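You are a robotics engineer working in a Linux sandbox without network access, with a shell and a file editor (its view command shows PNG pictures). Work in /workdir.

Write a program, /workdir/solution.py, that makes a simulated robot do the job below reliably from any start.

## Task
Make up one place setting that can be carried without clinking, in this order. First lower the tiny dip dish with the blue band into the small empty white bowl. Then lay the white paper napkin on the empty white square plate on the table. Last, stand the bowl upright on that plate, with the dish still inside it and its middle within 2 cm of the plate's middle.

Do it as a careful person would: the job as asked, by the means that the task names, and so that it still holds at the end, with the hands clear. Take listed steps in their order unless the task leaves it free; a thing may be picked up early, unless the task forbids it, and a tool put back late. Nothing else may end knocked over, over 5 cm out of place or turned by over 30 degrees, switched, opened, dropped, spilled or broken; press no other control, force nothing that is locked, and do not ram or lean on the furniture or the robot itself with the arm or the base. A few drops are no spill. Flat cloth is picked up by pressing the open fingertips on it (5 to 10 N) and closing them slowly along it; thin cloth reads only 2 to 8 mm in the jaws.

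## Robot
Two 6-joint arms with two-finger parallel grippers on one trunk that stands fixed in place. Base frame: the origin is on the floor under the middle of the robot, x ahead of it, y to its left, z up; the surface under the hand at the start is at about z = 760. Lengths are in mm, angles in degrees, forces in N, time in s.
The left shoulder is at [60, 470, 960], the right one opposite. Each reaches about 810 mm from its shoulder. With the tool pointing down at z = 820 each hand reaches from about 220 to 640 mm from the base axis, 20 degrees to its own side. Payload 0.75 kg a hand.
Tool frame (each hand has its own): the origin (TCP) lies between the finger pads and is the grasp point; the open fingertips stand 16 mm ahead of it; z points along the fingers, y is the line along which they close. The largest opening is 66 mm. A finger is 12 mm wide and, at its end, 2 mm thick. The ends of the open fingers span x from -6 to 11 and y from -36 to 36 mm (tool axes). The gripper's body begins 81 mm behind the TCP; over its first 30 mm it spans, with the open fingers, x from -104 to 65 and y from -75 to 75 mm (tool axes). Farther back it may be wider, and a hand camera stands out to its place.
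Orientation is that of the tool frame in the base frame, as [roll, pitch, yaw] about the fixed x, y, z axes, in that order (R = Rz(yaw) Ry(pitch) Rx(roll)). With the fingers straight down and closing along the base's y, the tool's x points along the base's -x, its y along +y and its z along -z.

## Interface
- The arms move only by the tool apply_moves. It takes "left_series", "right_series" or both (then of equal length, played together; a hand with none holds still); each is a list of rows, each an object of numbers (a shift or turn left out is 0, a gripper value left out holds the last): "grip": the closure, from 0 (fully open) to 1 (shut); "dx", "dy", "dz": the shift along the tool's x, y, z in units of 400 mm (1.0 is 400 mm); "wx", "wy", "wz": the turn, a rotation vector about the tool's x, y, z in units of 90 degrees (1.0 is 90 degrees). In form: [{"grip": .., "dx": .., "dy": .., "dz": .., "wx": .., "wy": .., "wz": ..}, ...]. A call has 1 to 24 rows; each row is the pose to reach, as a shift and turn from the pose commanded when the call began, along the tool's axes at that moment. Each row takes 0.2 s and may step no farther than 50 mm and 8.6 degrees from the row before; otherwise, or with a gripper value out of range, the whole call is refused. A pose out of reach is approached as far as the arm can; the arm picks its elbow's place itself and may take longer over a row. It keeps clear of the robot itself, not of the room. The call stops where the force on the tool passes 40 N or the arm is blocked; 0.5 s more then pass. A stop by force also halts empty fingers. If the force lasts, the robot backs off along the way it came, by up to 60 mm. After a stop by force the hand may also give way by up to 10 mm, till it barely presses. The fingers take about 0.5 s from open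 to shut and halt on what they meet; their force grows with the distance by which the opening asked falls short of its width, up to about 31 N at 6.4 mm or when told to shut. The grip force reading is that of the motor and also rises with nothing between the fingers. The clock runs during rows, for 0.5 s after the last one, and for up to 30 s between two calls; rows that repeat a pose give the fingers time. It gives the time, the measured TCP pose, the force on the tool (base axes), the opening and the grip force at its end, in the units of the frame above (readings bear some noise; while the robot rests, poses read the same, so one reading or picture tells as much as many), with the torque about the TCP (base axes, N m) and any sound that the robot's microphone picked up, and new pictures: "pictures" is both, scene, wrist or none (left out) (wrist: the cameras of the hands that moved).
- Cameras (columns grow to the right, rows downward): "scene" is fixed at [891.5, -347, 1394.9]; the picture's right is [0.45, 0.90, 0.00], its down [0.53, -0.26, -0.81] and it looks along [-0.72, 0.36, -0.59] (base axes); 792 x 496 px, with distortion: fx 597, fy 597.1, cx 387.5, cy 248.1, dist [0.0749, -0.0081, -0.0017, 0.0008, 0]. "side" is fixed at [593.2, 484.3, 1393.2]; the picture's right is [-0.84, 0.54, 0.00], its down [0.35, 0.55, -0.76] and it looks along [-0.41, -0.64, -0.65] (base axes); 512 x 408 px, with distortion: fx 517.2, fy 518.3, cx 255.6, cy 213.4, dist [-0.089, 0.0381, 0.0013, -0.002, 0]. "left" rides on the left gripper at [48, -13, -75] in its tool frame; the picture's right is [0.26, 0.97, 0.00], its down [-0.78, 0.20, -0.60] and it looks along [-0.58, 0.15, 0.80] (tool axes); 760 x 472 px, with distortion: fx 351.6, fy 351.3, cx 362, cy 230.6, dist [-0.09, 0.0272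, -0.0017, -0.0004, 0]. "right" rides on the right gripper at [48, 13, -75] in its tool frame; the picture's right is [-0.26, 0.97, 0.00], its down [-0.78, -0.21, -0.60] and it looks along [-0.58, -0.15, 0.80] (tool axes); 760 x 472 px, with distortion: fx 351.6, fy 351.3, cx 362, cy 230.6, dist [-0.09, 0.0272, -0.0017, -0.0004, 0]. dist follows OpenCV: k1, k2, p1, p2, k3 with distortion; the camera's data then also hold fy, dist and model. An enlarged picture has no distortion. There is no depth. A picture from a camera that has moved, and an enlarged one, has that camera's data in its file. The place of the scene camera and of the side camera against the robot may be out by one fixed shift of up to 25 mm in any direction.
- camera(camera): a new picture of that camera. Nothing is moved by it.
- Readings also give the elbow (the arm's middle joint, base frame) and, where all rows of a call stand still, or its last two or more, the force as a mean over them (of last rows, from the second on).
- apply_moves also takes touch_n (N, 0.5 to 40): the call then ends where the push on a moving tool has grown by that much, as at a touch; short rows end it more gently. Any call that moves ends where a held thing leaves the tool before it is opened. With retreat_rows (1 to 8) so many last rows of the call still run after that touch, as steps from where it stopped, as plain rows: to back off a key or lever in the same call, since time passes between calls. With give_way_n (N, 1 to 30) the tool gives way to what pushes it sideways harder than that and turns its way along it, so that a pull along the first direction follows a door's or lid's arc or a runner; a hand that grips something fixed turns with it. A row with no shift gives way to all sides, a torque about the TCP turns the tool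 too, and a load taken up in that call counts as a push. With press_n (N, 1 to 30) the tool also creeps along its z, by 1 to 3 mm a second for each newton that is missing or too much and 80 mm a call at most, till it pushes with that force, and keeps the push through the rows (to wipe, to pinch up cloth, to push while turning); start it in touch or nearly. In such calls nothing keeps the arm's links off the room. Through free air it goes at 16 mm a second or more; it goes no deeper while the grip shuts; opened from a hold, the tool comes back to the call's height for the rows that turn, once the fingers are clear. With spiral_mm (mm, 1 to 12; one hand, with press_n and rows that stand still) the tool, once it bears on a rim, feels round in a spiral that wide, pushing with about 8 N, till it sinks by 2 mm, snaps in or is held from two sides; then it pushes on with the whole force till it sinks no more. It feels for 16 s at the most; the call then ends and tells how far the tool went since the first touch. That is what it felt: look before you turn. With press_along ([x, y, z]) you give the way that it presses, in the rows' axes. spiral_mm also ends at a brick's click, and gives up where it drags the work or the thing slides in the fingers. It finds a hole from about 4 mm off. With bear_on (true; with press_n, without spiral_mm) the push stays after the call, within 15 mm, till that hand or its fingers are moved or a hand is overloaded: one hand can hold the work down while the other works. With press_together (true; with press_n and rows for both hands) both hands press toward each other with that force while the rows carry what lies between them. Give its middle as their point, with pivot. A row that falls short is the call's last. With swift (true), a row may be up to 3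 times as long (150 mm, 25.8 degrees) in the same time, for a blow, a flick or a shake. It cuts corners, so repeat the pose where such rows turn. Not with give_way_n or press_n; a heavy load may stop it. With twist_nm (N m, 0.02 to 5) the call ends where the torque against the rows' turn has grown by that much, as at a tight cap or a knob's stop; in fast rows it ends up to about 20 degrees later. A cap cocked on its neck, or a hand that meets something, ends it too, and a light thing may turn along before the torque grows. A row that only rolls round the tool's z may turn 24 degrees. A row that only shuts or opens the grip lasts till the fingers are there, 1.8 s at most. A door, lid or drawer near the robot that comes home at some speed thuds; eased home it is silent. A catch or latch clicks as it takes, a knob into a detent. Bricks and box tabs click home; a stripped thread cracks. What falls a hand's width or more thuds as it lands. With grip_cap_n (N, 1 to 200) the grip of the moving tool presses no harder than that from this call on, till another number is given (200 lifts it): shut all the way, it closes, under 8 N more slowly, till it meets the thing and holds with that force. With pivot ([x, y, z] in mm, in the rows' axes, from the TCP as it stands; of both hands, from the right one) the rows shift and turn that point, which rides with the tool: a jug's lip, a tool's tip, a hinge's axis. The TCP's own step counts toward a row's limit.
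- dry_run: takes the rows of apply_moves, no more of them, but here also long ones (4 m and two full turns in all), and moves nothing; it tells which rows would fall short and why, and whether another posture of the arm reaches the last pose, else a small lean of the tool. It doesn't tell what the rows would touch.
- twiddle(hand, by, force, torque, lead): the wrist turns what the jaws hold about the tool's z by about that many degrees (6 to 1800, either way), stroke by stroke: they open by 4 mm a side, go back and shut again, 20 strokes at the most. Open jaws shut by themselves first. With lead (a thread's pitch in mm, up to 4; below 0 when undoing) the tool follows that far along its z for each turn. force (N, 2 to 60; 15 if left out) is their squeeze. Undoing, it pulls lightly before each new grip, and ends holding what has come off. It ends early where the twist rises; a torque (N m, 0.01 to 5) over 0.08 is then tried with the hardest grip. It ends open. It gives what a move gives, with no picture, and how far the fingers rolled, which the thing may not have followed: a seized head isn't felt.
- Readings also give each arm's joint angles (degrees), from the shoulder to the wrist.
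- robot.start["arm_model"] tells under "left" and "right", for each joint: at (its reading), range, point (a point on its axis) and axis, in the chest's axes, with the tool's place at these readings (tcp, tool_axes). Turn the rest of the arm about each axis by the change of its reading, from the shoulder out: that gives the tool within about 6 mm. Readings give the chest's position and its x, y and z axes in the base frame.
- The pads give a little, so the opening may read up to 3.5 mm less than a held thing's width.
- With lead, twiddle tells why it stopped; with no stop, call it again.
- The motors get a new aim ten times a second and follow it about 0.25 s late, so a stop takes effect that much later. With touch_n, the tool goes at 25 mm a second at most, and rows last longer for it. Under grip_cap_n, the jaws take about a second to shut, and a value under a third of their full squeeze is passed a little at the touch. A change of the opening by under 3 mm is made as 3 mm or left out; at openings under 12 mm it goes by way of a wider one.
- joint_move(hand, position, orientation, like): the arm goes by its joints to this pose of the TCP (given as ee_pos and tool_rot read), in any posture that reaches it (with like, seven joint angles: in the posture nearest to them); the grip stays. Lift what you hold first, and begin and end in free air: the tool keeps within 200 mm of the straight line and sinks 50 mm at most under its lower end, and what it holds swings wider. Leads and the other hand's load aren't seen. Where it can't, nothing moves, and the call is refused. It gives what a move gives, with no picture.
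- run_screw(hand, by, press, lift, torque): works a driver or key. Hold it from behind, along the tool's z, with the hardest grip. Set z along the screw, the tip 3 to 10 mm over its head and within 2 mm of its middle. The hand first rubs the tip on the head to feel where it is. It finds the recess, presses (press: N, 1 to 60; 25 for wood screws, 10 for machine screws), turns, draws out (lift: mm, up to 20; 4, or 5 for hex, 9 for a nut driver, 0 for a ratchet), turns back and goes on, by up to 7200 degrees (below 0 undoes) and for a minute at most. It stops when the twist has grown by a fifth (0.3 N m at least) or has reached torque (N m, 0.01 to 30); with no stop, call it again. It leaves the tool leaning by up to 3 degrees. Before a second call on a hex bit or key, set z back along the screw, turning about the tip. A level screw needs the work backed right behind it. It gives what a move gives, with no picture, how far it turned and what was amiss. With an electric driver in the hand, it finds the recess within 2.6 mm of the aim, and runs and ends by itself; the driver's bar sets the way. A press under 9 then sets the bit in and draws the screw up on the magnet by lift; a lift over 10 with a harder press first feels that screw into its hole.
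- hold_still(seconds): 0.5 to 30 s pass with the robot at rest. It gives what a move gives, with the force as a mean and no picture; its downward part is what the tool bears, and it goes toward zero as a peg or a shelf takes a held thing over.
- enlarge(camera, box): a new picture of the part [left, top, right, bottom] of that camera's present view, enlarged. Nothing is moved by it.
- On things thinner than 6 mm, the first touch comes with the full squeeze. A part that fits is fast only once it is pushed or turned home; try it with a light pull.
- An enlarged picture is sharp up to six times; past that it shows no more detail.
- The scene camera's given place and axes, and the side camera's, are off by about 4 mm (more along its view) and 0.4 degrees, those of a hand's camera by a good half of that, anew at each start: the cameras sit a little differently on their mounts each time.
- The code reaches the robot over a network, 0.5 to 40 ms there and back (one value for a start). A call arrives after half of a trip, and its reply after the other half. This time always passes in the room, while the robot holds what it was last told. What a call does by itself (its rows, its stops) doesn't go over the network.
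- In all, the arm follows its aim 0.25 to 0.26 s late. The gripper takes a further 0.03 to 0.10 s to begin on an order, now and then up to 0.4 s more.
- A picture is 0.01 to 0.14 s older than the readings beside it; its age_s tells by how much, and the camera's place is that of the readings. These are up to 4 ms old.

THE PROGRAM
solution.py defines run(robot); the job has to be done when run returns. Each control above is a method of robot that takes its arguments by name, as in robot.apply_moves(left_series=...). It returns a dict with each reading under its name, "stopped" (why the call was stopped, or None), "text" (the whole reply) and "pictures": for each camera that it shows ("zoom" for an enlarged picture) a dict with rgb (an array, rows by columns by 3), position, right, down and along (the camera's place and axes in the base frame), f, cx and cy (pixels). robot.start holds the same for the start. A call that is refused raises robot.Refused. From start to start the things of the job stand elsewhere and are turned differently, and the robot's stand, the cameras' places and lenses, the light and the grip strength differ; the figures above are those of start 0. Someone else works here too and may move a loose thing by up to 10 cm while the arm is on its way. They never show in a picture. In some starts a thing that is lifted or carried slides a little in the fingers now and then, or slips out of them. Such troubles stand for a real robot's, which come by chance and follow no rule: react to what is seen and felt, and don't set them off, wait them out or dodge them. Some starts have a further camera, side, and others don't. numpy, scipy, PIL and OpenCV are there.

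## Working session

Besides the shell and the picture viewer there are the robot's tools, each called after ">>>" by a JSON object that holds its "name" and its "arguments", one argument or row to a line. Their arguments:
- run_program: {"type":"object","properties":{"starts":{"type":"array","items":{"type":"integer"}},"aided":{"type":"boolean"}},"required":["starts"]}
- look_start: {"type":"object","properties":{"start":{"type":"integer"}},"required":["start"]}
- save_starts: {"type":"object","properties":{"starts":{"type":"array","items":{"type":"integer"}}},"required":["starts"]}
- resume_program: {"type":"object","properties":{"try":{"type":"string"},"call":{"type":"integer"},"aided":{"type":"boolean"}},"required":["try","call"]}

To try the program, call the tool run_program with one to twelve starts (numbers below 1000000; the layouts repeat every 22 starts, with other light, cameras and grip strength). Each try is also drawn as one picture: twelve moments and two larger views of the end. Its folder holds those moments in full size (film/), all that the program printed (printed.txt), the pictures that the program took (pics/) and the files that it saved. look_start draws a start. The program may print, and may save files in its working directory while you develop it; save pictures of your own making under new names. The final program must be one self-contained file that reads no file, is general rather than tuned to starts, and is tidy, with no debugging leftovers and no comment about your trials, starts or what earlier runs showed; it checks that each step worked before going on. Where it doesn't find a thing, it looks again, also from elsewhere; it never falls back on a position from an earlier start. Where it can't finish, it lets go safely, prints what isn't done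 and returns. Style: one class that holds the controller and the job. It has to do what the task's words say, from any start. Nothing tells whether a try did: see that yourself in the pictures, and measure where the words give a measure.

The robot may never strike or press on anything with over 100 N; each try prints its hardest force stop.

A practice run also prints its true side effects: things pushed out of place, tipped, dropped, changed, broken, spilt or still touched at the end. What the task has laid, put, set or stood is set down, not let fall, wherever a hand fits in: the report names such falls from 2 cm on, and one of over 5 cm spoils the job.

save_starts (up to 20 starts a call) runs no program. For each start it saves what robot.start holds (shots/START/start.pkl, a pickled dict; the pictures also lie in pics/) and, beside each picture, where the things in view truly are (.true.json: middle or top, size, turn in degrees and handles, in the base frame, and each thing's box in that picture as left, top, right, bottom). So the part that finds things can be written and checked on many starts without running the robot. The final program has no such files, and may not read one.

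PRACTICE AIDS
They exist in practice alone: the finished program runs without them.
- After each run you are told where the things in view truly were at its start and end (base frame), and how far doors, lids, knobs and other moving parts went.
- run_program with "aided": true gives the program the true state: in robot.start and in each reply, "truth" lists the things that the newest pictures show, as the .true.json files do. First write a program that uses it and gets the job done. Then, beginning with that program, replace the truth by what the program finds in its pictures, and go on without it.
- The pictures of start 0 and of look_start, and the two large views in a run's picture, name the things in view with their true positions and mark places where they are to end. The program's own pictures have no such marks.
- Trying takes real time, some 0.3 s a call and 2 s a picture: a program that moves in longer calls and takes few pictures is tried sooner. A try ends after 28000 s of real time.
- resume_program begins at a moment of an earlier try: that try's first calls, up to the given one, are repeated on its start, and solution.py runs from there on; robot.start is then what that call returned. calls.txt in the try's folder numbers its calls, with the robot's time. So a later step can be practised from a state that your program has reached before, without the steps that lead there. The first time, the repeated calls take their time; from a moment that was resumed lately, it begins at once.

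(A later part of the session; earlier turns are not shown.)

```bash
cd /workdir && ls && wc -l src/*.py && cat src/job.py
```

```text
__pycache__
pics
runs
shots
solution.py
src
start0
tools
view
    92 src/arm.py
   125 src/arm_old.py
    82 src/arm_v1.py
    86 src/dev.py
    24 src/exp_lag.py
    35 src/exp_rel.py
   689 src/job.py
   614 src/job_v1.py
   367 src/vision.py
   237 src/vision_old.py
  2351 total


# Degrees by which the walls of the dish and the bowl lean outwards at the rim.
WALL = 13.5
PINCH_DEPTH = {"dish": 14.0, "bowl": 14.0}
PINCH_OPENING = {"dish": 24.0, "bowl": 21.0}
NAPKIN_OPENING = 32.0
NAPKIN_BITE = 5.0
# Height of a carried thing's foot over the table.
CARRY = 33.0
# Depth of the dish's rim under the bowl's, when it sits level.
DISH_SUNK = 16.0
# Height of the bowl's rim over the plate's, when it stands on the napkin.
BOWL_ON_PLATE = HEIGHT["bowl"] - PLATE_DEPTH
# How far from its shoulder a hand takes and puts things with ease.
TAKE_REACH = 690.0
PUT_REACH = 645.0
SURE = {"dish": 0.45, "bowl": 0.45, "plate": 0.45, "napkin": 0.35}
ROUNDS = 20


class PlaceSetting:
    """Puts the dish into the bowl, the napkin on the plate, and the bowl on the napkin."""

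    def __init__(self, robot):
        self.robot = robot
        self.readings = robot.start
        self.fixed = [name for name in ("scene", "side") if name in robot.start["pictures"]]
        self.command = {hand: self.read_pose(hand) for hand in SHOULDER}
        self.anchored = {hand: False for hand in SHOULDER}
        self.skew = {hand: np.eye(3) for hand in SHOULDER}
        self.more_sag = {hand: np.zeros(len(SAG)) for hand in SHOULDER}
        self.more_friction = {hand: np.zeros(len(SAG)) for hand in SHOULDER}
        self.hand = "right"
        self.held = None
        self.place = {}
        self.lost = set()
        self.stood = []
        self.ruled_out = {kind: [] for kind in HEIGHT}
        self.marks = {}
        self.napkin_moved = False
        self.presses = 0
        self.done = [False, False, False]

    def setback(self, what, *lost):
        """The error for a step that has not gone as it should; lost names things to be looked for anew."""
        self.lost.update(lost)
        return RuntimeError(what)

    # ---- Moving the hand that is at work

    def read_pose(self, hand=None):
        hand = hand or self.hand
        axes = Rotation.from_euler("xyz", self.readings[hand + "_tool_rot"], degrees=True).as_matrix()
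        return np.array(self.readings[hand + "_ee_pos"], float), axes

    def pose(self):
        """The tool's pose, with the slant taken out that its camera has shown against level rims."""
        position, axes = self.read_pose()
        return position, self.skew[self.hand] @ axes

    def model(self):
        return self.robot.start["arm_model"][self.hand]

    def joints(self):
        return np.array(self.readings[self.hand + "_joint angles"], float)

    def opening(self):
        return self.readings[self.hand + "_grip_width"]

    def lead(self, pose, joints, way):
        """The command that brings the tool to a pose, with each joint going its way (1, -1, or 0 for at rest)."""
        reach = apart(pose[0] - pose[1][:, 2] * WRIST_TO_TCP, SHOULDER[self.hand])
        here, slopes = kinematics(self.model(), joints)
        sag = SAG + SAG_PER_MM * reach + self.more_sag[self.hand]
        if self.held:
            sag += GIVE[self.held["kind"]] * slopes[2]
        friction = FRICTION + FRICTION_PER_MM * reach + self.more_friction[self.hand]
        return moved(pose, twist(here, kinematics(self.model(), joints + sag + friction * way)[0]))

    def resting(self):
        """The command under which the tool stays where it is."""
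        return self.lead(self.read_pose(), self.joints(), 0)

    def anchor(self):
        """Gives the command outright: after a stop or a press it is known only roughly."""
        position, axes = self.command[self.hand] = self.resting()
        self.readings = self.robot.joint_move(
            hand=self.hand, position=position.tolist(), like=self.joints().tolist(),
            orientation=Rotation.from_matrix(axes).as_euler("xyz", degrees=True).tolist())
        self.anchored[self.hand] = True

    def play(self, poses, openings=None, **options):
        """Plays commanded poses as rows. Returns whether a touch that was asked for ended them."""
        steps, last = [], self.command[self.hand]
        for index, pose in enumerate(poses):
            change = twist(last, pose)
            parts = int(max(np.linalg.norm(change[:3]) / 48, np.linalg.norm(change[3:]) / 8.4)) + 1
            steps += [(moved(last, change * (part + 1) / parts), index) for part in range(parts)]
            last = pose
        for first in range(0, len(steps), 24):
            origin, frame = self.command[self.hand]
            rows = []
            for (position, axes), index in steps[first:first + 24]:
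                values = np.r_[frame.T @ (position - origin) / 400, turn_vector(frame.T @ axes) / 90]
                rows.append(dict(zip(ROW_KEYS, map(float, values))))
                if openings is not None:
                    rows[-1]["grip"] = float(np.clip(1 - openings[index] / FULL_OPENING, 0, 1))
            self.readings = self.robot.apply_moves(**{self.hand + "_series": rows}, **options)
            stopped, short = self.readings["stopped"], "out of reach" in self.readings["text"]
            self.command[self.hand] = position, axes
            if stopped or short or "press_n" in options:
                self.command[self.hand], self.anchored[self.hand] = self.read_pose(), False
            if stopped and "touch_n" in options and "held thing" not in stopped:
                return True
            if stopped or short:
                raise self.setback(stopped or "a pose was out of reach")
        return False

    def follow(self, goals, opening=None, step=35.0, free=True):
        """Takes the tool through poses; the command leads each joint by what holds that joint back.

        Where the hand ends free of all touch, what is left of its lag corrects the lead of later moves.
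        """
        hand, model = self.hand, self.model()
        if not self.anchored[hand] and self.read_pose()[0][2] > TABLE + 100:
            self.anchor()
        joints, last = self.joints(), self.read_pose()
        way, farthest, commands = np.zeros(len(joints)), joints, []
        for position, axes in goals:
            for index, pose in enumerate(path(hand, last, (position, self.skew[hand].T @ axes), step)):
                ahead = joints_after(model, joints, twist(last, pose))
                going = (np.abs(ahead - farthest) > 0.1) | ((ahead - farthest) * way > 0)
                way, farthest = np.where(going, np.sign(ahead - farthest), way), np.where(going, ahead, farthest)
                if index == 0:
                    commands.append(self.lead(last, joints, way))
                commands.append(self.lead(pose, ahead, way))
                joints, last = ahead, pose
        self.play(commands, None if opening is None else [opening] * len(commands))
        if free and self.anchored[hand]:
            lag = np.clip(joints_after(model, self.joints(), twist(self.read_pose(), last)) - self.joints(), -0.6, 0.6)
            self.more_sag[hand] += 0.35 * lag * np.abs(way)
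            self.more_friction[hand] = np.clip(self.more_friction[hand] + 0.2 * lag * way, -0.8 * FRICTION, 0.6)

    def move(self, position, axes=None, **options):
        self.follow([(position, self.pose()[1] if axes is None else axes)], **options)

    def settle(self, position, axes, **options):
        """A move that is made good till the tool stands close to the pose."""
        self.move(position, axes, **options)
        for _ in range(2):
            if np.linalg.norm(self.pose()[0] - position) > 2.5:
                self.move(position, axes, step=3)

    def travel(self, position, axes, opening):
        """Takes the empty hand to a pose, on a way above all that stands on the table."""
        here, frame = self.pose()
        if here[2] < TABLE + 105 and apart(here, position) > 5:
            self.move(within_reach(self.hand, np.r_[here[:2], TABLE + 120], frame), step=20)
        self.move(within_reach(self.hand, position, axes), axes, opening=opening)

    def touch_down(self, position, axes, beyond):
        """Lowers the tool till it bears. Returns how far above the position that was, or None."""
        self.move(position + UP * 9, axes, step=4, free=False)
        origin, frame = self.command[self.hand]
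        way_down = max(self.pose()[0][2] - position[2], 0) + beyond + 8
        poses = [(origin - UP * depth, frame) for depth in np.linspace(0, way_down, 25)[1:]]
        return self.pose()[0][2] - position[2] if self.play(poses, touch_n=4) else None

    def grip(self, *openings, **options):
        """Works the fingers while the tool stays put."""
        self.play([self.read_pose() if "press_n" in options else self.resting()] * len(openings), openings, **options)

    def park(self):
        position = SHOULDER[self.hand] * [1, 0.96, 1] + [220, 0, 60]
        if np.linalg.norm(self.pose()[0] - position) > 40:
            self.travel(position, tool_axes(self.hand, np.array([1.0, 0, 0]), 0), FULL_OPENING)

    def use(self, hand):
        if hand != self.hand:
            self.park()
            self.hand = hand

    def park_both(self):
        self.use("left" if self.hand == "right" else "right")
        self.park()

    # ---- Seeing

    def picture(self, name=None):
        """A picture from a fixed camera, or from the hand at work without its fingers."""
        cam = prepare(self.robot.camera(camera=name or self.hand)["pictures"][name or self.hand])
        return cam if name else hide(turned(cam, self.skew[self.hand], self.pose()[0]),
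                                     finger_solids(*self.pose(), self.opening()))

    def standing(self, kind):
        """A thing's last place, at the height that its rim has on the table or on the plate."""
        place = self.place[kind]
        on_plate = kind != "plate" and "plate" in self.place and apart(place, self.place["plate"]) < 70
        return np.r_[place[:2], TABLE + HEIGHT[kind] + on_plate * (HEIGHT["plate"] - PLATE_DEPTH)]

    def likeliest(self, cams, kind):
        """The place on which pictures agree best for a thing, or None."""
        near = self.place.get(kind)
        areas = [((480, y), 400) for y in (-400, 400)] if near is None else [(near[:2], 220)]
        seen = [[thing for middle, reach in areas
                 for thing in spot(cam, kind, np.r_[middle, TABLE + HEIGHT[kind]], reach, 30, 1.5, near is None)
                 if thing["belief"] > 0.15 and min(apart(thing["middle"], s) for s in SHOULDER.values()) < 820
                 and all(apart(thing["middle"], wrong) > 60 for wrong in self.ruled_out[kind])] for cam in cams]
        best, place = 0.3, None
        for thing in sum(seen, []):
            alike = [[other for other in things if apart(other["middle"], thing["middle"]) < 50] for things in seen]
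            alike = [max(things, key=lambda other: other["belief"]) for things in alike if things]
            weights = np.array([other["belief"] for other in alike])
            if weights.sum() > best:
                best, place = weights.sum(), np.average([other["middle"] for other in alike], 0, weights ** 2)
        return None if place is None else np.r_[place[:2], TABLE + HEIGHT[kind]]

    def survey(self):
        """Finds the lost things roughly: with the fixed cameras, and failing that with the hands' from high up."""
        self.park_both()
        views = [None] + [(hand, bearing) for hand in ("right", "left") for bearing in (35, 0, 65, -35)]
        for view in views:
            if view is None:
                cams = [self.picture(name) for name in self.fixed]
            else:
                self.use(view[0])
                heading = turn(UP * -CAMERA_SIDE[self.hand] * view[1]) @ [1, 0, 0]
                self.travel(SHOULDER[self.hand] + heading * 400 + UP * 90, tool_axes(self.hand, heading, 10), FULL_OPENING)
                cams = [self.picture()]
            for kind in sorted(self.lost):
                place = self.likeliest(cams, kind)
                if place is not None:
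                    self.place[kind] = place
                    self.lost.remove(kind)
            if not self.lost:
                return
        for kind in self.lost:
            self.place.pop(kind, None)
            self.ruled_out[kind] = []
        raise self.setback("found no " + " and no ".join(sorted(self.lost)))

    def sight(self, kind, reach):
        """The thing as the hand's camera shows it within reach of its last place, or None."""
        cam, flat = self.picture(), kind == "napkin"
        things = spot(cam, kind, self.standing(kind), reach, 13, 0.5 if flat else 3.0, flat)
        if not things or things[0]["belief"] < SURE[kind]:
            return None
        thing = dict(things[0], cam=cam)
        if not flat and lean_of(thing["axes"]) < 8:
            fix, position = swing(thing["axes"][:, 2], UP), self.pose()[0]
            self.skew[self.hand] = fix @ self.skew[self.hand]
            thing.update(middle=position + fix @ (thing["middle"] - position), axes=fix @ thing["axes"],
                         cam=turned(cam, fix, position))
        self.place[kind] = thing["middle"]
        return thing

    def find(self, kind):
        """Looks at a thing from above till it lies well in view."""
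        higher = 0.0
        for _ in range(5):
            guess = self.standing(kind)
            heading = unit(level(guess - SHOULDER[self.hand]))
            if kind in RINGS:
                axes = tool_axes(self.hand, heading, self.pinch_tilt(kind, guess))
                position = guess - heading * RADIUS[kind] - axes @ [-20, 0, 90]
            else:
                axes = tool_axes(self.hand, heading, 0)
                position = guess - axes @ ([-65, 0, 190] if kind == "plate" else [-30, 0, 115])
            self.travel(position + UP * higher, axes, FULL_OPENING)
            thing = self.sight(kind, 140)
            if thing is None and higher:
                break
            if thing and not higher and apart(thing["middle"], guess) < 45:
                self.stood.append(thing["middle"])
                return thing
            higher = 0.0 if thing else 110.0
        self.ruled_out[kind].append(self.place[kind])
        raise self.setback(f"the {kind} is not where it was thought to be", kind)

    def mark(self, kind):
        """Notes where the fixed cameras show a thing, whose place the hand has just seen."""
        self.marks = {}
        for name in self.fixed:
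            things = spot(self.picture(name), kind, self.standing(kind), 60, 30, 1.0)
            if things and things[0]["belief"] > 0.45:
                self.marks[name] = things[0]["middle"]

    def has_moved(self, kind):
        """Whether the fixed cameras show the marked thing elsewhere; its place then follows."""
        for name, middle in self.marks.items():
< truncated lines 313-418 >
...ee = rim[2] - (dish["middle"] - swing(UP, dish["axes"][:, 2]) @ heading * RADIUS["dish"])[2] - 1
                depth = float(np.clip(free, 11, depth))
                cost += 2 * max(0, PINCH_DEPTH[kind] - free)
            options.append((cost, rim - axes[:, 2] * (FINGERTIP - depth), axes, depth))
        return min(options, key=lambda option: option[0])[1:]

    def straddle(self, vessel):
        """Brings the open fingers down astride a rim. Returns the vessel as it is seen from there."""
        kind = vessel["kind"]
        dish = dish_inside(vessel["cam"], vessel) if kind == "bowl" else None
        position, axes, depth = self.pinch_pose(vessel, dish)
        for _ in range(6):
            self.move(position - axes[:, 2] * (depth + 17), axes, opening=PINCH_OPENING[kind], step=15)
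            closer = self.sight(kind, 100)
            if closer is None:
                raise self.setback(f"the {kind} is gone from under the fingers")
            shift, vessel = closer["middle"] - vessel["middle"], closer
            position = position + shift
            if np.linalg.norm(level(shift)) > 25:
                position, axes, depth = self.pinch_pose(vessel, None if dish is None else dish_inside(vessel["cam"], vessel))
            if np.linalg.norm(level(shift)) > 8:
                continue
            self.settle(position - axes[:, 2] * (depth + 6), axes, step=4)
            self.move(position, axes, step=4, free=False)
            there = fit(self.picture(), kind, vessel["middle"], vessel["axes"], (5, 5, 2), 0.7)
            aside, reached = self.rim_in_fingers(there)
            if there["score"] > 0.4 and aside < 7 and abs(depth - reached) < 6:
                if depth - reached > 2:
                    origin, frame = self.command[self.hand]
                    self.play([(origin + axes[:, 2] * (depth - reached), frame)])
                return there
            self.move(self.pose()[0] - axes[:, 2] * (depth + 12), step=6, free=False)
        raise self.setback(f"the {kind}'s rim does not come between the fingers")

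    def take(self, vessel):
        """Pinches the rim of the dish or the bowl that the hand is looking at, and lifts it a little."""
        kind, vessel = vessel["kind"], self.straddle(vessel)
        self.grip(16, 12, 8, 0, 0, 0, 0, 0, 0)
        if self.opening() < 0.8:
            raise self.setback(f"the fingers shut on no {kind}")
        position, axes = self.pose()
        self.held = {"kind": kind, "middle": axes.T @ (vessel["middle"] - position), "upright": axes.T @ vessel["axes"][:, 2]}
        rise = max(TABLE + CARRY + HEIGHT[kind] - self.standing(kind)[2], 20)
        self.move(within_reach(self.hand, position + UP * rise, axes), step=8)
        self.look_at_held()

    def held_place(self):
        position, axes = self.pose()
        return position + axes @ self.held["middle"]

    def holding(self, middle):
        """The tool's pose that holds the rim level with its middle at a place."""
        axes = tool_axes(self.hand, unit(level(middle - SHOULDER[self.hand])), WALL)
        axes = swing(axes @ self.held["upright"], UP) @ axes
        return middle - axes @ self.held["middle"], axes

    def carry(self, *middles, step=22.0, free=True):
        poses = [self.holding(middle) for middle in middles]
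        self.follow([(within_reach(self.hand, position, axes), axes) for position, axes in poses], step=step, free=free)

    def release(self, *openings):
        """Opens the fingers and draws them out along the wall that they held."""
        self.place[self.held["kind"]] = self.held_place()
        self.held = None
        self.grip(*openings)
        position, axes = self.pose()
        self.move(position - axes[:, 2] * 34, step=5, free=False)

    def set_aside(self, hands):
        """Sets what is held down on a free part of the table."""
        kind = self.held["kind"]
        here = self.held_place()
        place = self.free_spot(kind, here, hands)
        if kind == "napkin":
            self.spread(place, unit(level(place - SHOULDER[self.hand])))
            return
        over_bowl = kind == "dish" and apart(here, self.place["bowl"]) < RADIUS["dish"] + RADIUS["bowl"]
        height = place[2] + (HEIGHT["bowl"] + 15 if over_bowl else CARRY)
        self.carry(np.r_[here[:2], height], np.r_[place[:2], height])
        self.touch_down(*self.holding(place), 25)
        self.release(8, 12, 16, 16)

    def level_dish(self, bowl, dish):
        """Presses the high side of the dish's rim down with the shut fingertips, whose width lies across it."""
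        self.presses += 1
        high, outwards = -unit(level(dish["axes"][:, 2])), unit(level(bowl["middle"] - SHOULDER[self.hand]))
        axes = min((tool_axes(self.hand, sign * np.cross(UP, high), 0) for sign in (1, -1)),
                   key=lambda frame: frame[:, 0] @ outwards)
        spoke = high * (RADIUS["dish"] - 4)
        tilt = self.tilt_to_reach(bowl["middle"] + spoke)
        axes = swing(-UP, tool_axes(self.hand, outwards, tilt)[:, 2]) @ axes
        self.move(bowl["middle"] + spoke - axes[:, 2] * (FINGERTIP + 30), axes, opening=0, step=15)
        bowl = self.sight("bowl", 30)
        dish = bowl and dish_inside(bowl["cam"], bowl)
        if dish:
            top = dish["middle"] + swing(UP, dish["axes"][:, 2]) @ spoke - axes[:, 2] * FINGERTIP
            seat = bowl["middle"] + spoke - UP * (DISH_SUNK - 1) - axes[:, 2] * FINGERTIP
            self.settle(top + UP * 9, axes, step=4)
            self.follow([(top, axes), (seat, axes)], step=2.5, free=False)
            self.move(seat - axes[:, 2] * 45, axes, step=6)

    # ---- Handling the napkin

    def take_napkin(self, napkin):
        """Pinches an edge of the napkin between a finger on it and a finger beside it, and lifts it."""
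        outwards = unit(level(napkin["middle"] - SHOULDER[self.hand]))
        sides = [turn(UP * quarter) @ unit(level(napkin["axes"][:, 0])) for quarter in (0, 90, 180, 270)]
        heading = max(sides, key=lambda way: 10 * way @ outwards - 3 * self.crowding(
            napkin["middle"] - way * NAPKIN_HALF + UP * FINGERTIP, tool_axes(self.hand, way, 0), NAPKIN_OPENING, "napkin"))
        axes = tool_axes(self.hand, heading, 0)
        for _ in range(5):
            edge = napkin["middle"] - heading * (NAPKIN_HALF - NAPKIN_BITE)
            self.move(edge + UP * (FINGERTIP + 38), axes, opening=NAPKIN_OPENING, step=15)
            closer = fit(self.picture(), "napkin", napkin["middle"], napkin["axes"], (8, 8, 3), 0.5, span=6)
            if closer["score"] < 0.4:
                raise self.setback("the napkin is gone from under the fingers")
            shift, napkin = closer["middle"] - napkin["middle"], closer
            if np.linalg.norm(shift) < 6:
                break
        tips = edge + shift + UP * FINGERTIP
        self.settle(tips + UP * 26, axes, step=8)
        if self.touch_down(tips + UP * 4, axes, 16) is None:
            raise self.setback("the fingers met nothing under the napkin")
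        self.napkin_moved = True
        self.grip(*[NAPKIN_OPENING] * 6, *np.linspace(NAPKIN_OPENING, 0, 12), 0, 0, 0, 0, press_n=6)
        self.grip(0, 0)
        if self.opening() < 0.4:
            raise self.setback("the fingers shut on no napkin")
        self.held = {"kind": "napkin", "middle": axes.T @ heading * (NAPKIN_HALF - NAPKIN_BITE)}
        self.move(self.pose()[0] + UP * 130 + heading * 20, step=10)
        if self.opening() < 0.4:
            raise self.setback("the napkin stayed behind")

    def spread(self, middle, heading, watched=None):
        """Draws the hanging napkin down and back so that it comes to lie about middle, and lets it go."""
        axes = tool_axes(self.hand, heading, 0)
        tips = middle - heading * (NAPKIN_HALF + 6) + UP * FINGERTIP
        self.move(tips + UP * 125 + heading * 65, axes, step=18)
        if watched and self.has_moved(watched):
            return False
        self.move(tips + UP * 22, axes, step=8)
        if watched and self.has_moved(watched):
            self.move(tips + UP * 125 + heading * 30, axes, step=12)
            return False
        self.touch_down(tips + UP * 3, axes, 16)
        self.place["napkin"], self.held = middle, None
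        self.grip(0, 0, 0, *np.linspace(0, NAPKIN_OPENING + 4, 12), *[NAPKIN_OPENING + 4] * 2, press_n=4)
        self.move(self.pose()[0] + UP * 90, step=10, free=False)
        return True

    # ---- The job. Each step first looks whether it is done, so a second call checks the first.

    def nest_dish(self):
        if not self.hand_for("dish", "bowl"):
            return False
        bowl = self.find("bowl")
        dish = dish_inside(bowl["cam"], bowl)
        if dish:
            self.place["dish"] = dish["middle"]
            if lean_of(dish["axes"]) < 10 or self.presses == 3:
                return True
            self.level_dish(bowl, dish)
            return False
        if self.strain(self.hand, "dish", "bowl") > 15 and not self.hand_for("dish", "bowl"):
            return False
        self.mark("bowl")
        self.take(self.find("dish"))
        for _ in range(5):
            self.has_moved("bowl")
            if self.distance(self.hand, "bowl") > PUT_REACH + 20:
                raise self.setback("the bowl is out of reach")
            if self.lower_dish():
                return False
        raise self.setback("the dish does not get into the bowl", "bowl")

    def lower_dish(self):
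        """Carries the dish low up to the bowl, over its rim and down. Returns whether it was let go there."""
        bowl, here = self.place["bowl"], self.held_place()
        way, gap = unit(level(bowl - here)), RADIUS["bowl"] + RADIUS["dish"] + 25
        if apart(here, bowl) > gap + 20 and here[2] < bowl[2] + 20:
            self.carry(np.r_[(bowl - way * gap)[:2], here[2]])
            self.look_at_held()
            if self.has_moved("bowl"):
                return False
        over = bowl + UP * (HEIGHT["dish"] + 15)
        self.carry(np.r_[self.held_place()[:2], over[2]], over)
        for heights, reach in (((42, 14), 25), ((0,), 5)):
            seen = glimpse(self.look_at_held(), "bowl", bowl, np.eye(3), reach)
            if seen is None:
                self.carry(np.r_[self.held_place()[:2], over[2]])
                return False
            self.place["bowl"] = bowl = seen["middle"]
            # The outer finger fits between the two walls till the dish's rim is just under the bowl's.
            lowest = bowl + unit(level(bowl - SHOULDER[self.hand])) * 2 - UP * 2.5
            self.carry(*[lowest + UP * height for height in heights], step=5 if heights[0] else 3, free=heights[0] > 0)
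        self.release(7, 7, 7, 7)
        return True

    def lay_napkin(self):
        self.hand_for("napkin", "plate")
        plate = self.find("plate")
        if self.napkin_moved:
            middle, size = paper_on(plate["cam"], plate)
            if size > 0.5 and apart(middle, plate["middle"]) < 35:
                return True
        self.mark("plate")
        self.take_napkin(self.find("napkin"))
        self.has_moved("plate")
        outwards = unit(level(self.place["plate"] - SHOULDER[self.hand]))
        heading = max((turn(UP * quarter) @ plate["axes"][:, 0] for quarter in (0, 90, 180, 270)),
                      key=lambda way: way @ outwards)
        for _ in range(5):
            if self.spread(self.place["plate"] - UP * PLATE_DEPTH, unit(level(heading)), "plate"):
                return False
        raise self.setback("the plate does not keep its place", "plate")

    def stand_bowl(self):
        if not self.hand_for("bowl", "plate"):
            return False
        plate = self.find("plate")
        seat = plate["middle"] + UP * BOWL_ON_PLATE
        bowls = spot(plate["cam"], "bowl", seat, 25, 6, 2.0)
        if bowls and bowls[0]["belief"] > SURE["bowl"] and apart(bowls[0]["middle"], seat) < 15 \
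                and dish_inside(plate["cam"], bowls[0]):
            return True
        self.mark("plate")
        bowl = self.find("bowl")
        if not dish_inside(bowl["cam"], bowl):
            self.done[0] = False
            raise self.setback("the dish does not show in the bowl", "dish")
        self.take(bowl)
        for _ in range(5):
            self.has_moved("plate")
            if self.distance(self.hand, "plate") > PUT_REACH + 30:
                raise self.setback("the plate is out of reach")
            if self.lower_bowl(plate["axes"]):
                return False
        raise self.setback("the bowl does not come to stand on the plate", "plate")

    def lower_bowl(self, plate_axes):
        """Carries the bowl over the plate's middle and sets it down. Returns whether it was let go there."""
        over = self.place["plate"] + UP * (BOWL_ON_PLATE + 28)
        self.carry(np.r_[self.held_place()[:2], over[2]], over)
        cam = self.look_at_held()
        if self.has_moved("plate"):
            return False
        seen = glimpse(cam, "plate", self.place["plate"], plate_axes, 12)
        if seen:
            self.place["plate"] = seen["middle"]
        position, axes = self.holding(self.place["plate"] + UP * BOWL_ON_PLATE)
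        self.settle(position + UP * 20, axes, step=5)
        if self.touch_down(position, axes, 14) is None or self.has_moved("plate"):
            self.carry(self.held_place() + UP * 28, step=8)
            return False
        self.release(8, 11, 14, 14)
        return True

    def recover(self):
        """Frees the hand without letting anything fall."""
        if self.held and self.opening() > 0.4:
            self.set_aside({self.hand})
        elif self.held:
            self.place[self.held["kind"]], self.held = self.held_place(), None
        if self.pose()[0][2] < TABLE + 105:
            self.grip(*[max(self.opening(), 14)] * 3)
            self.move(self.pose()[0] - self.pose()[1][:, 2] * 35, step=8, free=False)

    def run(self):
        steps = ((self.nest_dish, "the dish is not in the bowl"), (self.lay_napkin, "the napkin is not on the plate"),
                 (self.stand_bowl, "the bowl does not stand in the middle of the plate"))
        self.lost, troubled = set(HEIGHT), False
        for left in range(ROUNDS + 3, 0, -1):
            try:
                if troubled:
                    self.recover()
                    troubled = False
                if all(self.done) or left <= 3:
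                    self.park_both()
                    break
                if self.lost:
                    self.survey()
                index = self.done.index(False)
                self.done[index] = steps[index][0]()
            except (RuntimeError, self.robot.Refused) as trouble:
                print("Setback:", trouble)
                troubled = True
        for done, (_, lack) in zip(self.done, steps):
            if not done:
                print("Not done:", lack)


def run(robot):
    PlaceSetting(robot).run()
```

```bash
cd /workdir && sed -n 305,425p src/job.py
```

```text
        cam, (position, axes), kind = self.picture(), self.pose(), self.held["kind"]
        side, radius = CAMERA_SIDE[self.hand], RADIUS[kind] - 1.5
        upright = axes @ turn([side * WALL, 0, 0]) @ np.diag([1.0, -1.0, -1.0])
        rims = [position + axes @ [x, 0, z] for x in (-6, 6) for z in (-9, -4, 1, 6, 11)]
        fits = [fit(cam, kind, rim - side * radius * upright[:, 1], upright, (8, 2, 6), (3, 8), span=4) for rim in rims]
        thing = max(fits, key=lambda thing: thing["score"])
        if thing["score"] < 0.4 or self.opening() < 0.8:
            raise self.setback(f"the {kind} does not show in the fingers")
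        self.held.update(middle=axes.T @ (thing["middle"] - position), upright=axes.T @ thing["axes"][:, 2])
        if self.rim_in_fingers(thing)[1] < 5:
            raise self.setback(f"the {kind} hangs by too little of its rim")
        return hide(cam, [vessel_solid(thing)])

    def rim_in_fingers(self, vessel):
        """How far a rim lies to one side of the middle between the fingers, and how deep behind their tips."""
        position, axes = self.pose()
        rim = (vessel["middle"] + np.mean(outline(vessel["kind"], 360)[0], 0) @ vessel["axes"].T - position) @ axes
        nearest = rim[np.argmin(np.linalg.norm(rim[:, :2], axis=1))]
        return np.linalg.norm(nearest[:2]), FINGERTIP - nearest[2]

    # ---- Choosing hands and places

    def distance(self, hand, kind):
        return apart(self.place[kind], SHOULDER[hand])

    def strain(self, hand, thing, goal):
        """By how much taking a thing to another would overstretch an arm."""
        return max(self.distance(hand, thing) - TAKE_REACH, self.distance(hand, goal) - PUT_REACH)

    def tilt_to_reach(self, point):
        """How far the fingers have to point outwards for the arm to reach a point on the table."""
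        excess = apart(point, SHOULDER[self.hand]) - (WRIST_REACH - 12)
        return float(np.degrees(np.arcsin(np.clip(excess / WRIST_TO_TCP, 0, 0.7))))

    def pinch_tilt(self, kind, middle):
        """The fingers lean as the wall does, and more where the arm's length asks for it."""
        return max(WALL, self.tilt_to_reach(middle - unit(level(middle - SHOULDER[self.hand])) * RADIUS[kind]))

    def crowding(self, position, axes, opening, *but):
        """How far the hand at a pose would reach into the things, with a margin round them."""
        body = np.array([[x, y, -81] for x in (-104, -50, 0, 65) for y in (-75, 0, 75)]) @ axes.T + position
        points = np.vstack([body, *finger_solids(position, axes, opening)])
        return max([0.0] + [np.minimum(RADIUS[kind] + 5 - np.linalg.norm((points - place)[:, :2], axis=1),
                                       place[2] + 4 - points[:, 2]).max()
                            for kind, place in self.place.items() if kind not in but])

    def free_spot(self, kind, near, hands):
        """A place for a thing on the clear part of the table between the others, in easy reach of the hands."""
        known = self.stood + list(self.place.values())
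        clear = cv2.convexHull(np.array(known, np.float32)[:, :2].copy())
        but = (kind, "dish") if kind == "bowl" and self.done[0] else (kind,)

        def cost(point):
            outside = -cv2.pointPolygonTest(clear, tuple(map(float, point[:2])), True)
            stretch = max(apart(point, SHOULDER[hand]) for hand in hands) - (PUT_REACH - 25)
            overlap = max(RADIUS[kind] + RADIUS[other] + (45 if other == "bowl" else 25) - apart(point, place)
                          for other, place in self.place.items() if other not in but)
            return apart(point, near) + 10 * max(outside, 0) + 8 * max(stretch, 0) + 15 * max(overlap, 0)

        offsets = np.arange(-220, 221, 10)
        return min((np.array([near[0] + x, near[1] + y, TABLE + HEIGHT[kind]]) for x in offsets for y in offsets), key=cost)

    def hand_for(self, thing, goal):
        """Takes up the hand that reaches both. Where none does, moves the bowl nearer and returns False."""
        best = min(SHOULDER, key=lambda hand: self.strain(hand, thing, goal))
        if self.strain(best, thing, goal) > 0 and "bowl" in (thing, goal):
            other = goal if thing == "bowl" else thing
            partner = min(SHOULDER, key=lambda hand: self.distance(hand, other))
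            if self.distance(partner, "bowl") > (TAKE_REACH if thing == "bowl" else PUT_REACH):
                self.use(min(SHOULDER, key=lambda hand: self.distance(hand, "bowl")))
                self.take(self.find("bowl"))
                self.set_aside({self.hand, partner})
                return False
            best = partner
        self.use(best)
        return True

    # ---- Handling the dish and the bowl

    def pinch_pose(self, vessel, dish):
        """The pose for a pinch on a rim, on a side with room for the fingers, and its depth."""
        kind, middle = vessel["kind"], vessel["middle"]
        outwards = unit(level(middle - SHOULDER[self.hand]))
        upright, options = swing(UP, vessel["axes"][:, 2]), []
        for aside in (0, 20, -20, 40, -40, 65, -65, 90, -90):
            heading = turn(UP * aside) @ outwards
            axes = upright @ tool_axes(self.hand, heading, self.pinch_tilt(kind, middle))
            rim = middle - upright @ heading * (RADIUS[kind] - 2.0)
            depth, but = PINCH_DEPTH[kind], ("dish", kind, "napkin")
            cost = abs(aside) / 10 + 3 * apart(rim, within_reach(self.hand, rim, axes))
            cost += 3 * self.crowding(rim, axes, PINCH_OPENING[kind], *but)
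            if dish:
                free = rim[2] - (dish["middle"] - swing(UP, dish["axes"][:, 2]) @ heading * RADIUS["dish"])[2] - 1
                depth = float(np.clip(free, 11, depth))
                cost += 2 * max(0, PINCH_DEPTH[kind] - free)
            options.append((cost, rim - axes[:, 2] * (FINGERTIP - depth), axes, depth))
        return min(options, key=lambda option: option[0])[1:]

    def straddle(self, vessel):
        """Brings the open fingers down astride a rim. Returns the vessel as it is seen from there."""
        kind = vessel["kind"]
        dish = dish_inside(vessel["cam"], vessel) if kind == "bowl" else None
        position, axes, depth = self.pinch_pose(vessel, dish)
        for _ in range(6):
            self.move(position - axes[:, 2] * (depth + 17), axes, opening=PINCH_OPENING[kind], step=15)
            closer = self.sight(kind, 100)
            if closer is None:
                raise self.setback(f"the {kind} is gone from under the fingers")
            shift, vessel = closer["middle"] - vessel["middle"], closer
            position = position + shift
            if np.linalg.norm(level(shift)) > 25:
                position, axes, depth = self.pinch_pose(vessel, None if dish is None else dish_inside(vessel["cam"], vessel))
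            if np.linalg.norm(level(shift)) > 8:
                continue
            self.settle(position - axes[:, 2] * (depth + 6), axes, step=4)
            self.move(position, axes, step=4, free=False)
            there = fit(self.picture(), kind, vessel["middle"], vessel["axes"], (5, 5, 2), 0.7)
            aside, reached = self.rim_in_fingers(there)
            if there["score"] > 0.4 and aside < 7 and abs(depth - reached) < 6:
                if depth - reached > 2:
                    origin, frame = self.command[self.hand]
```

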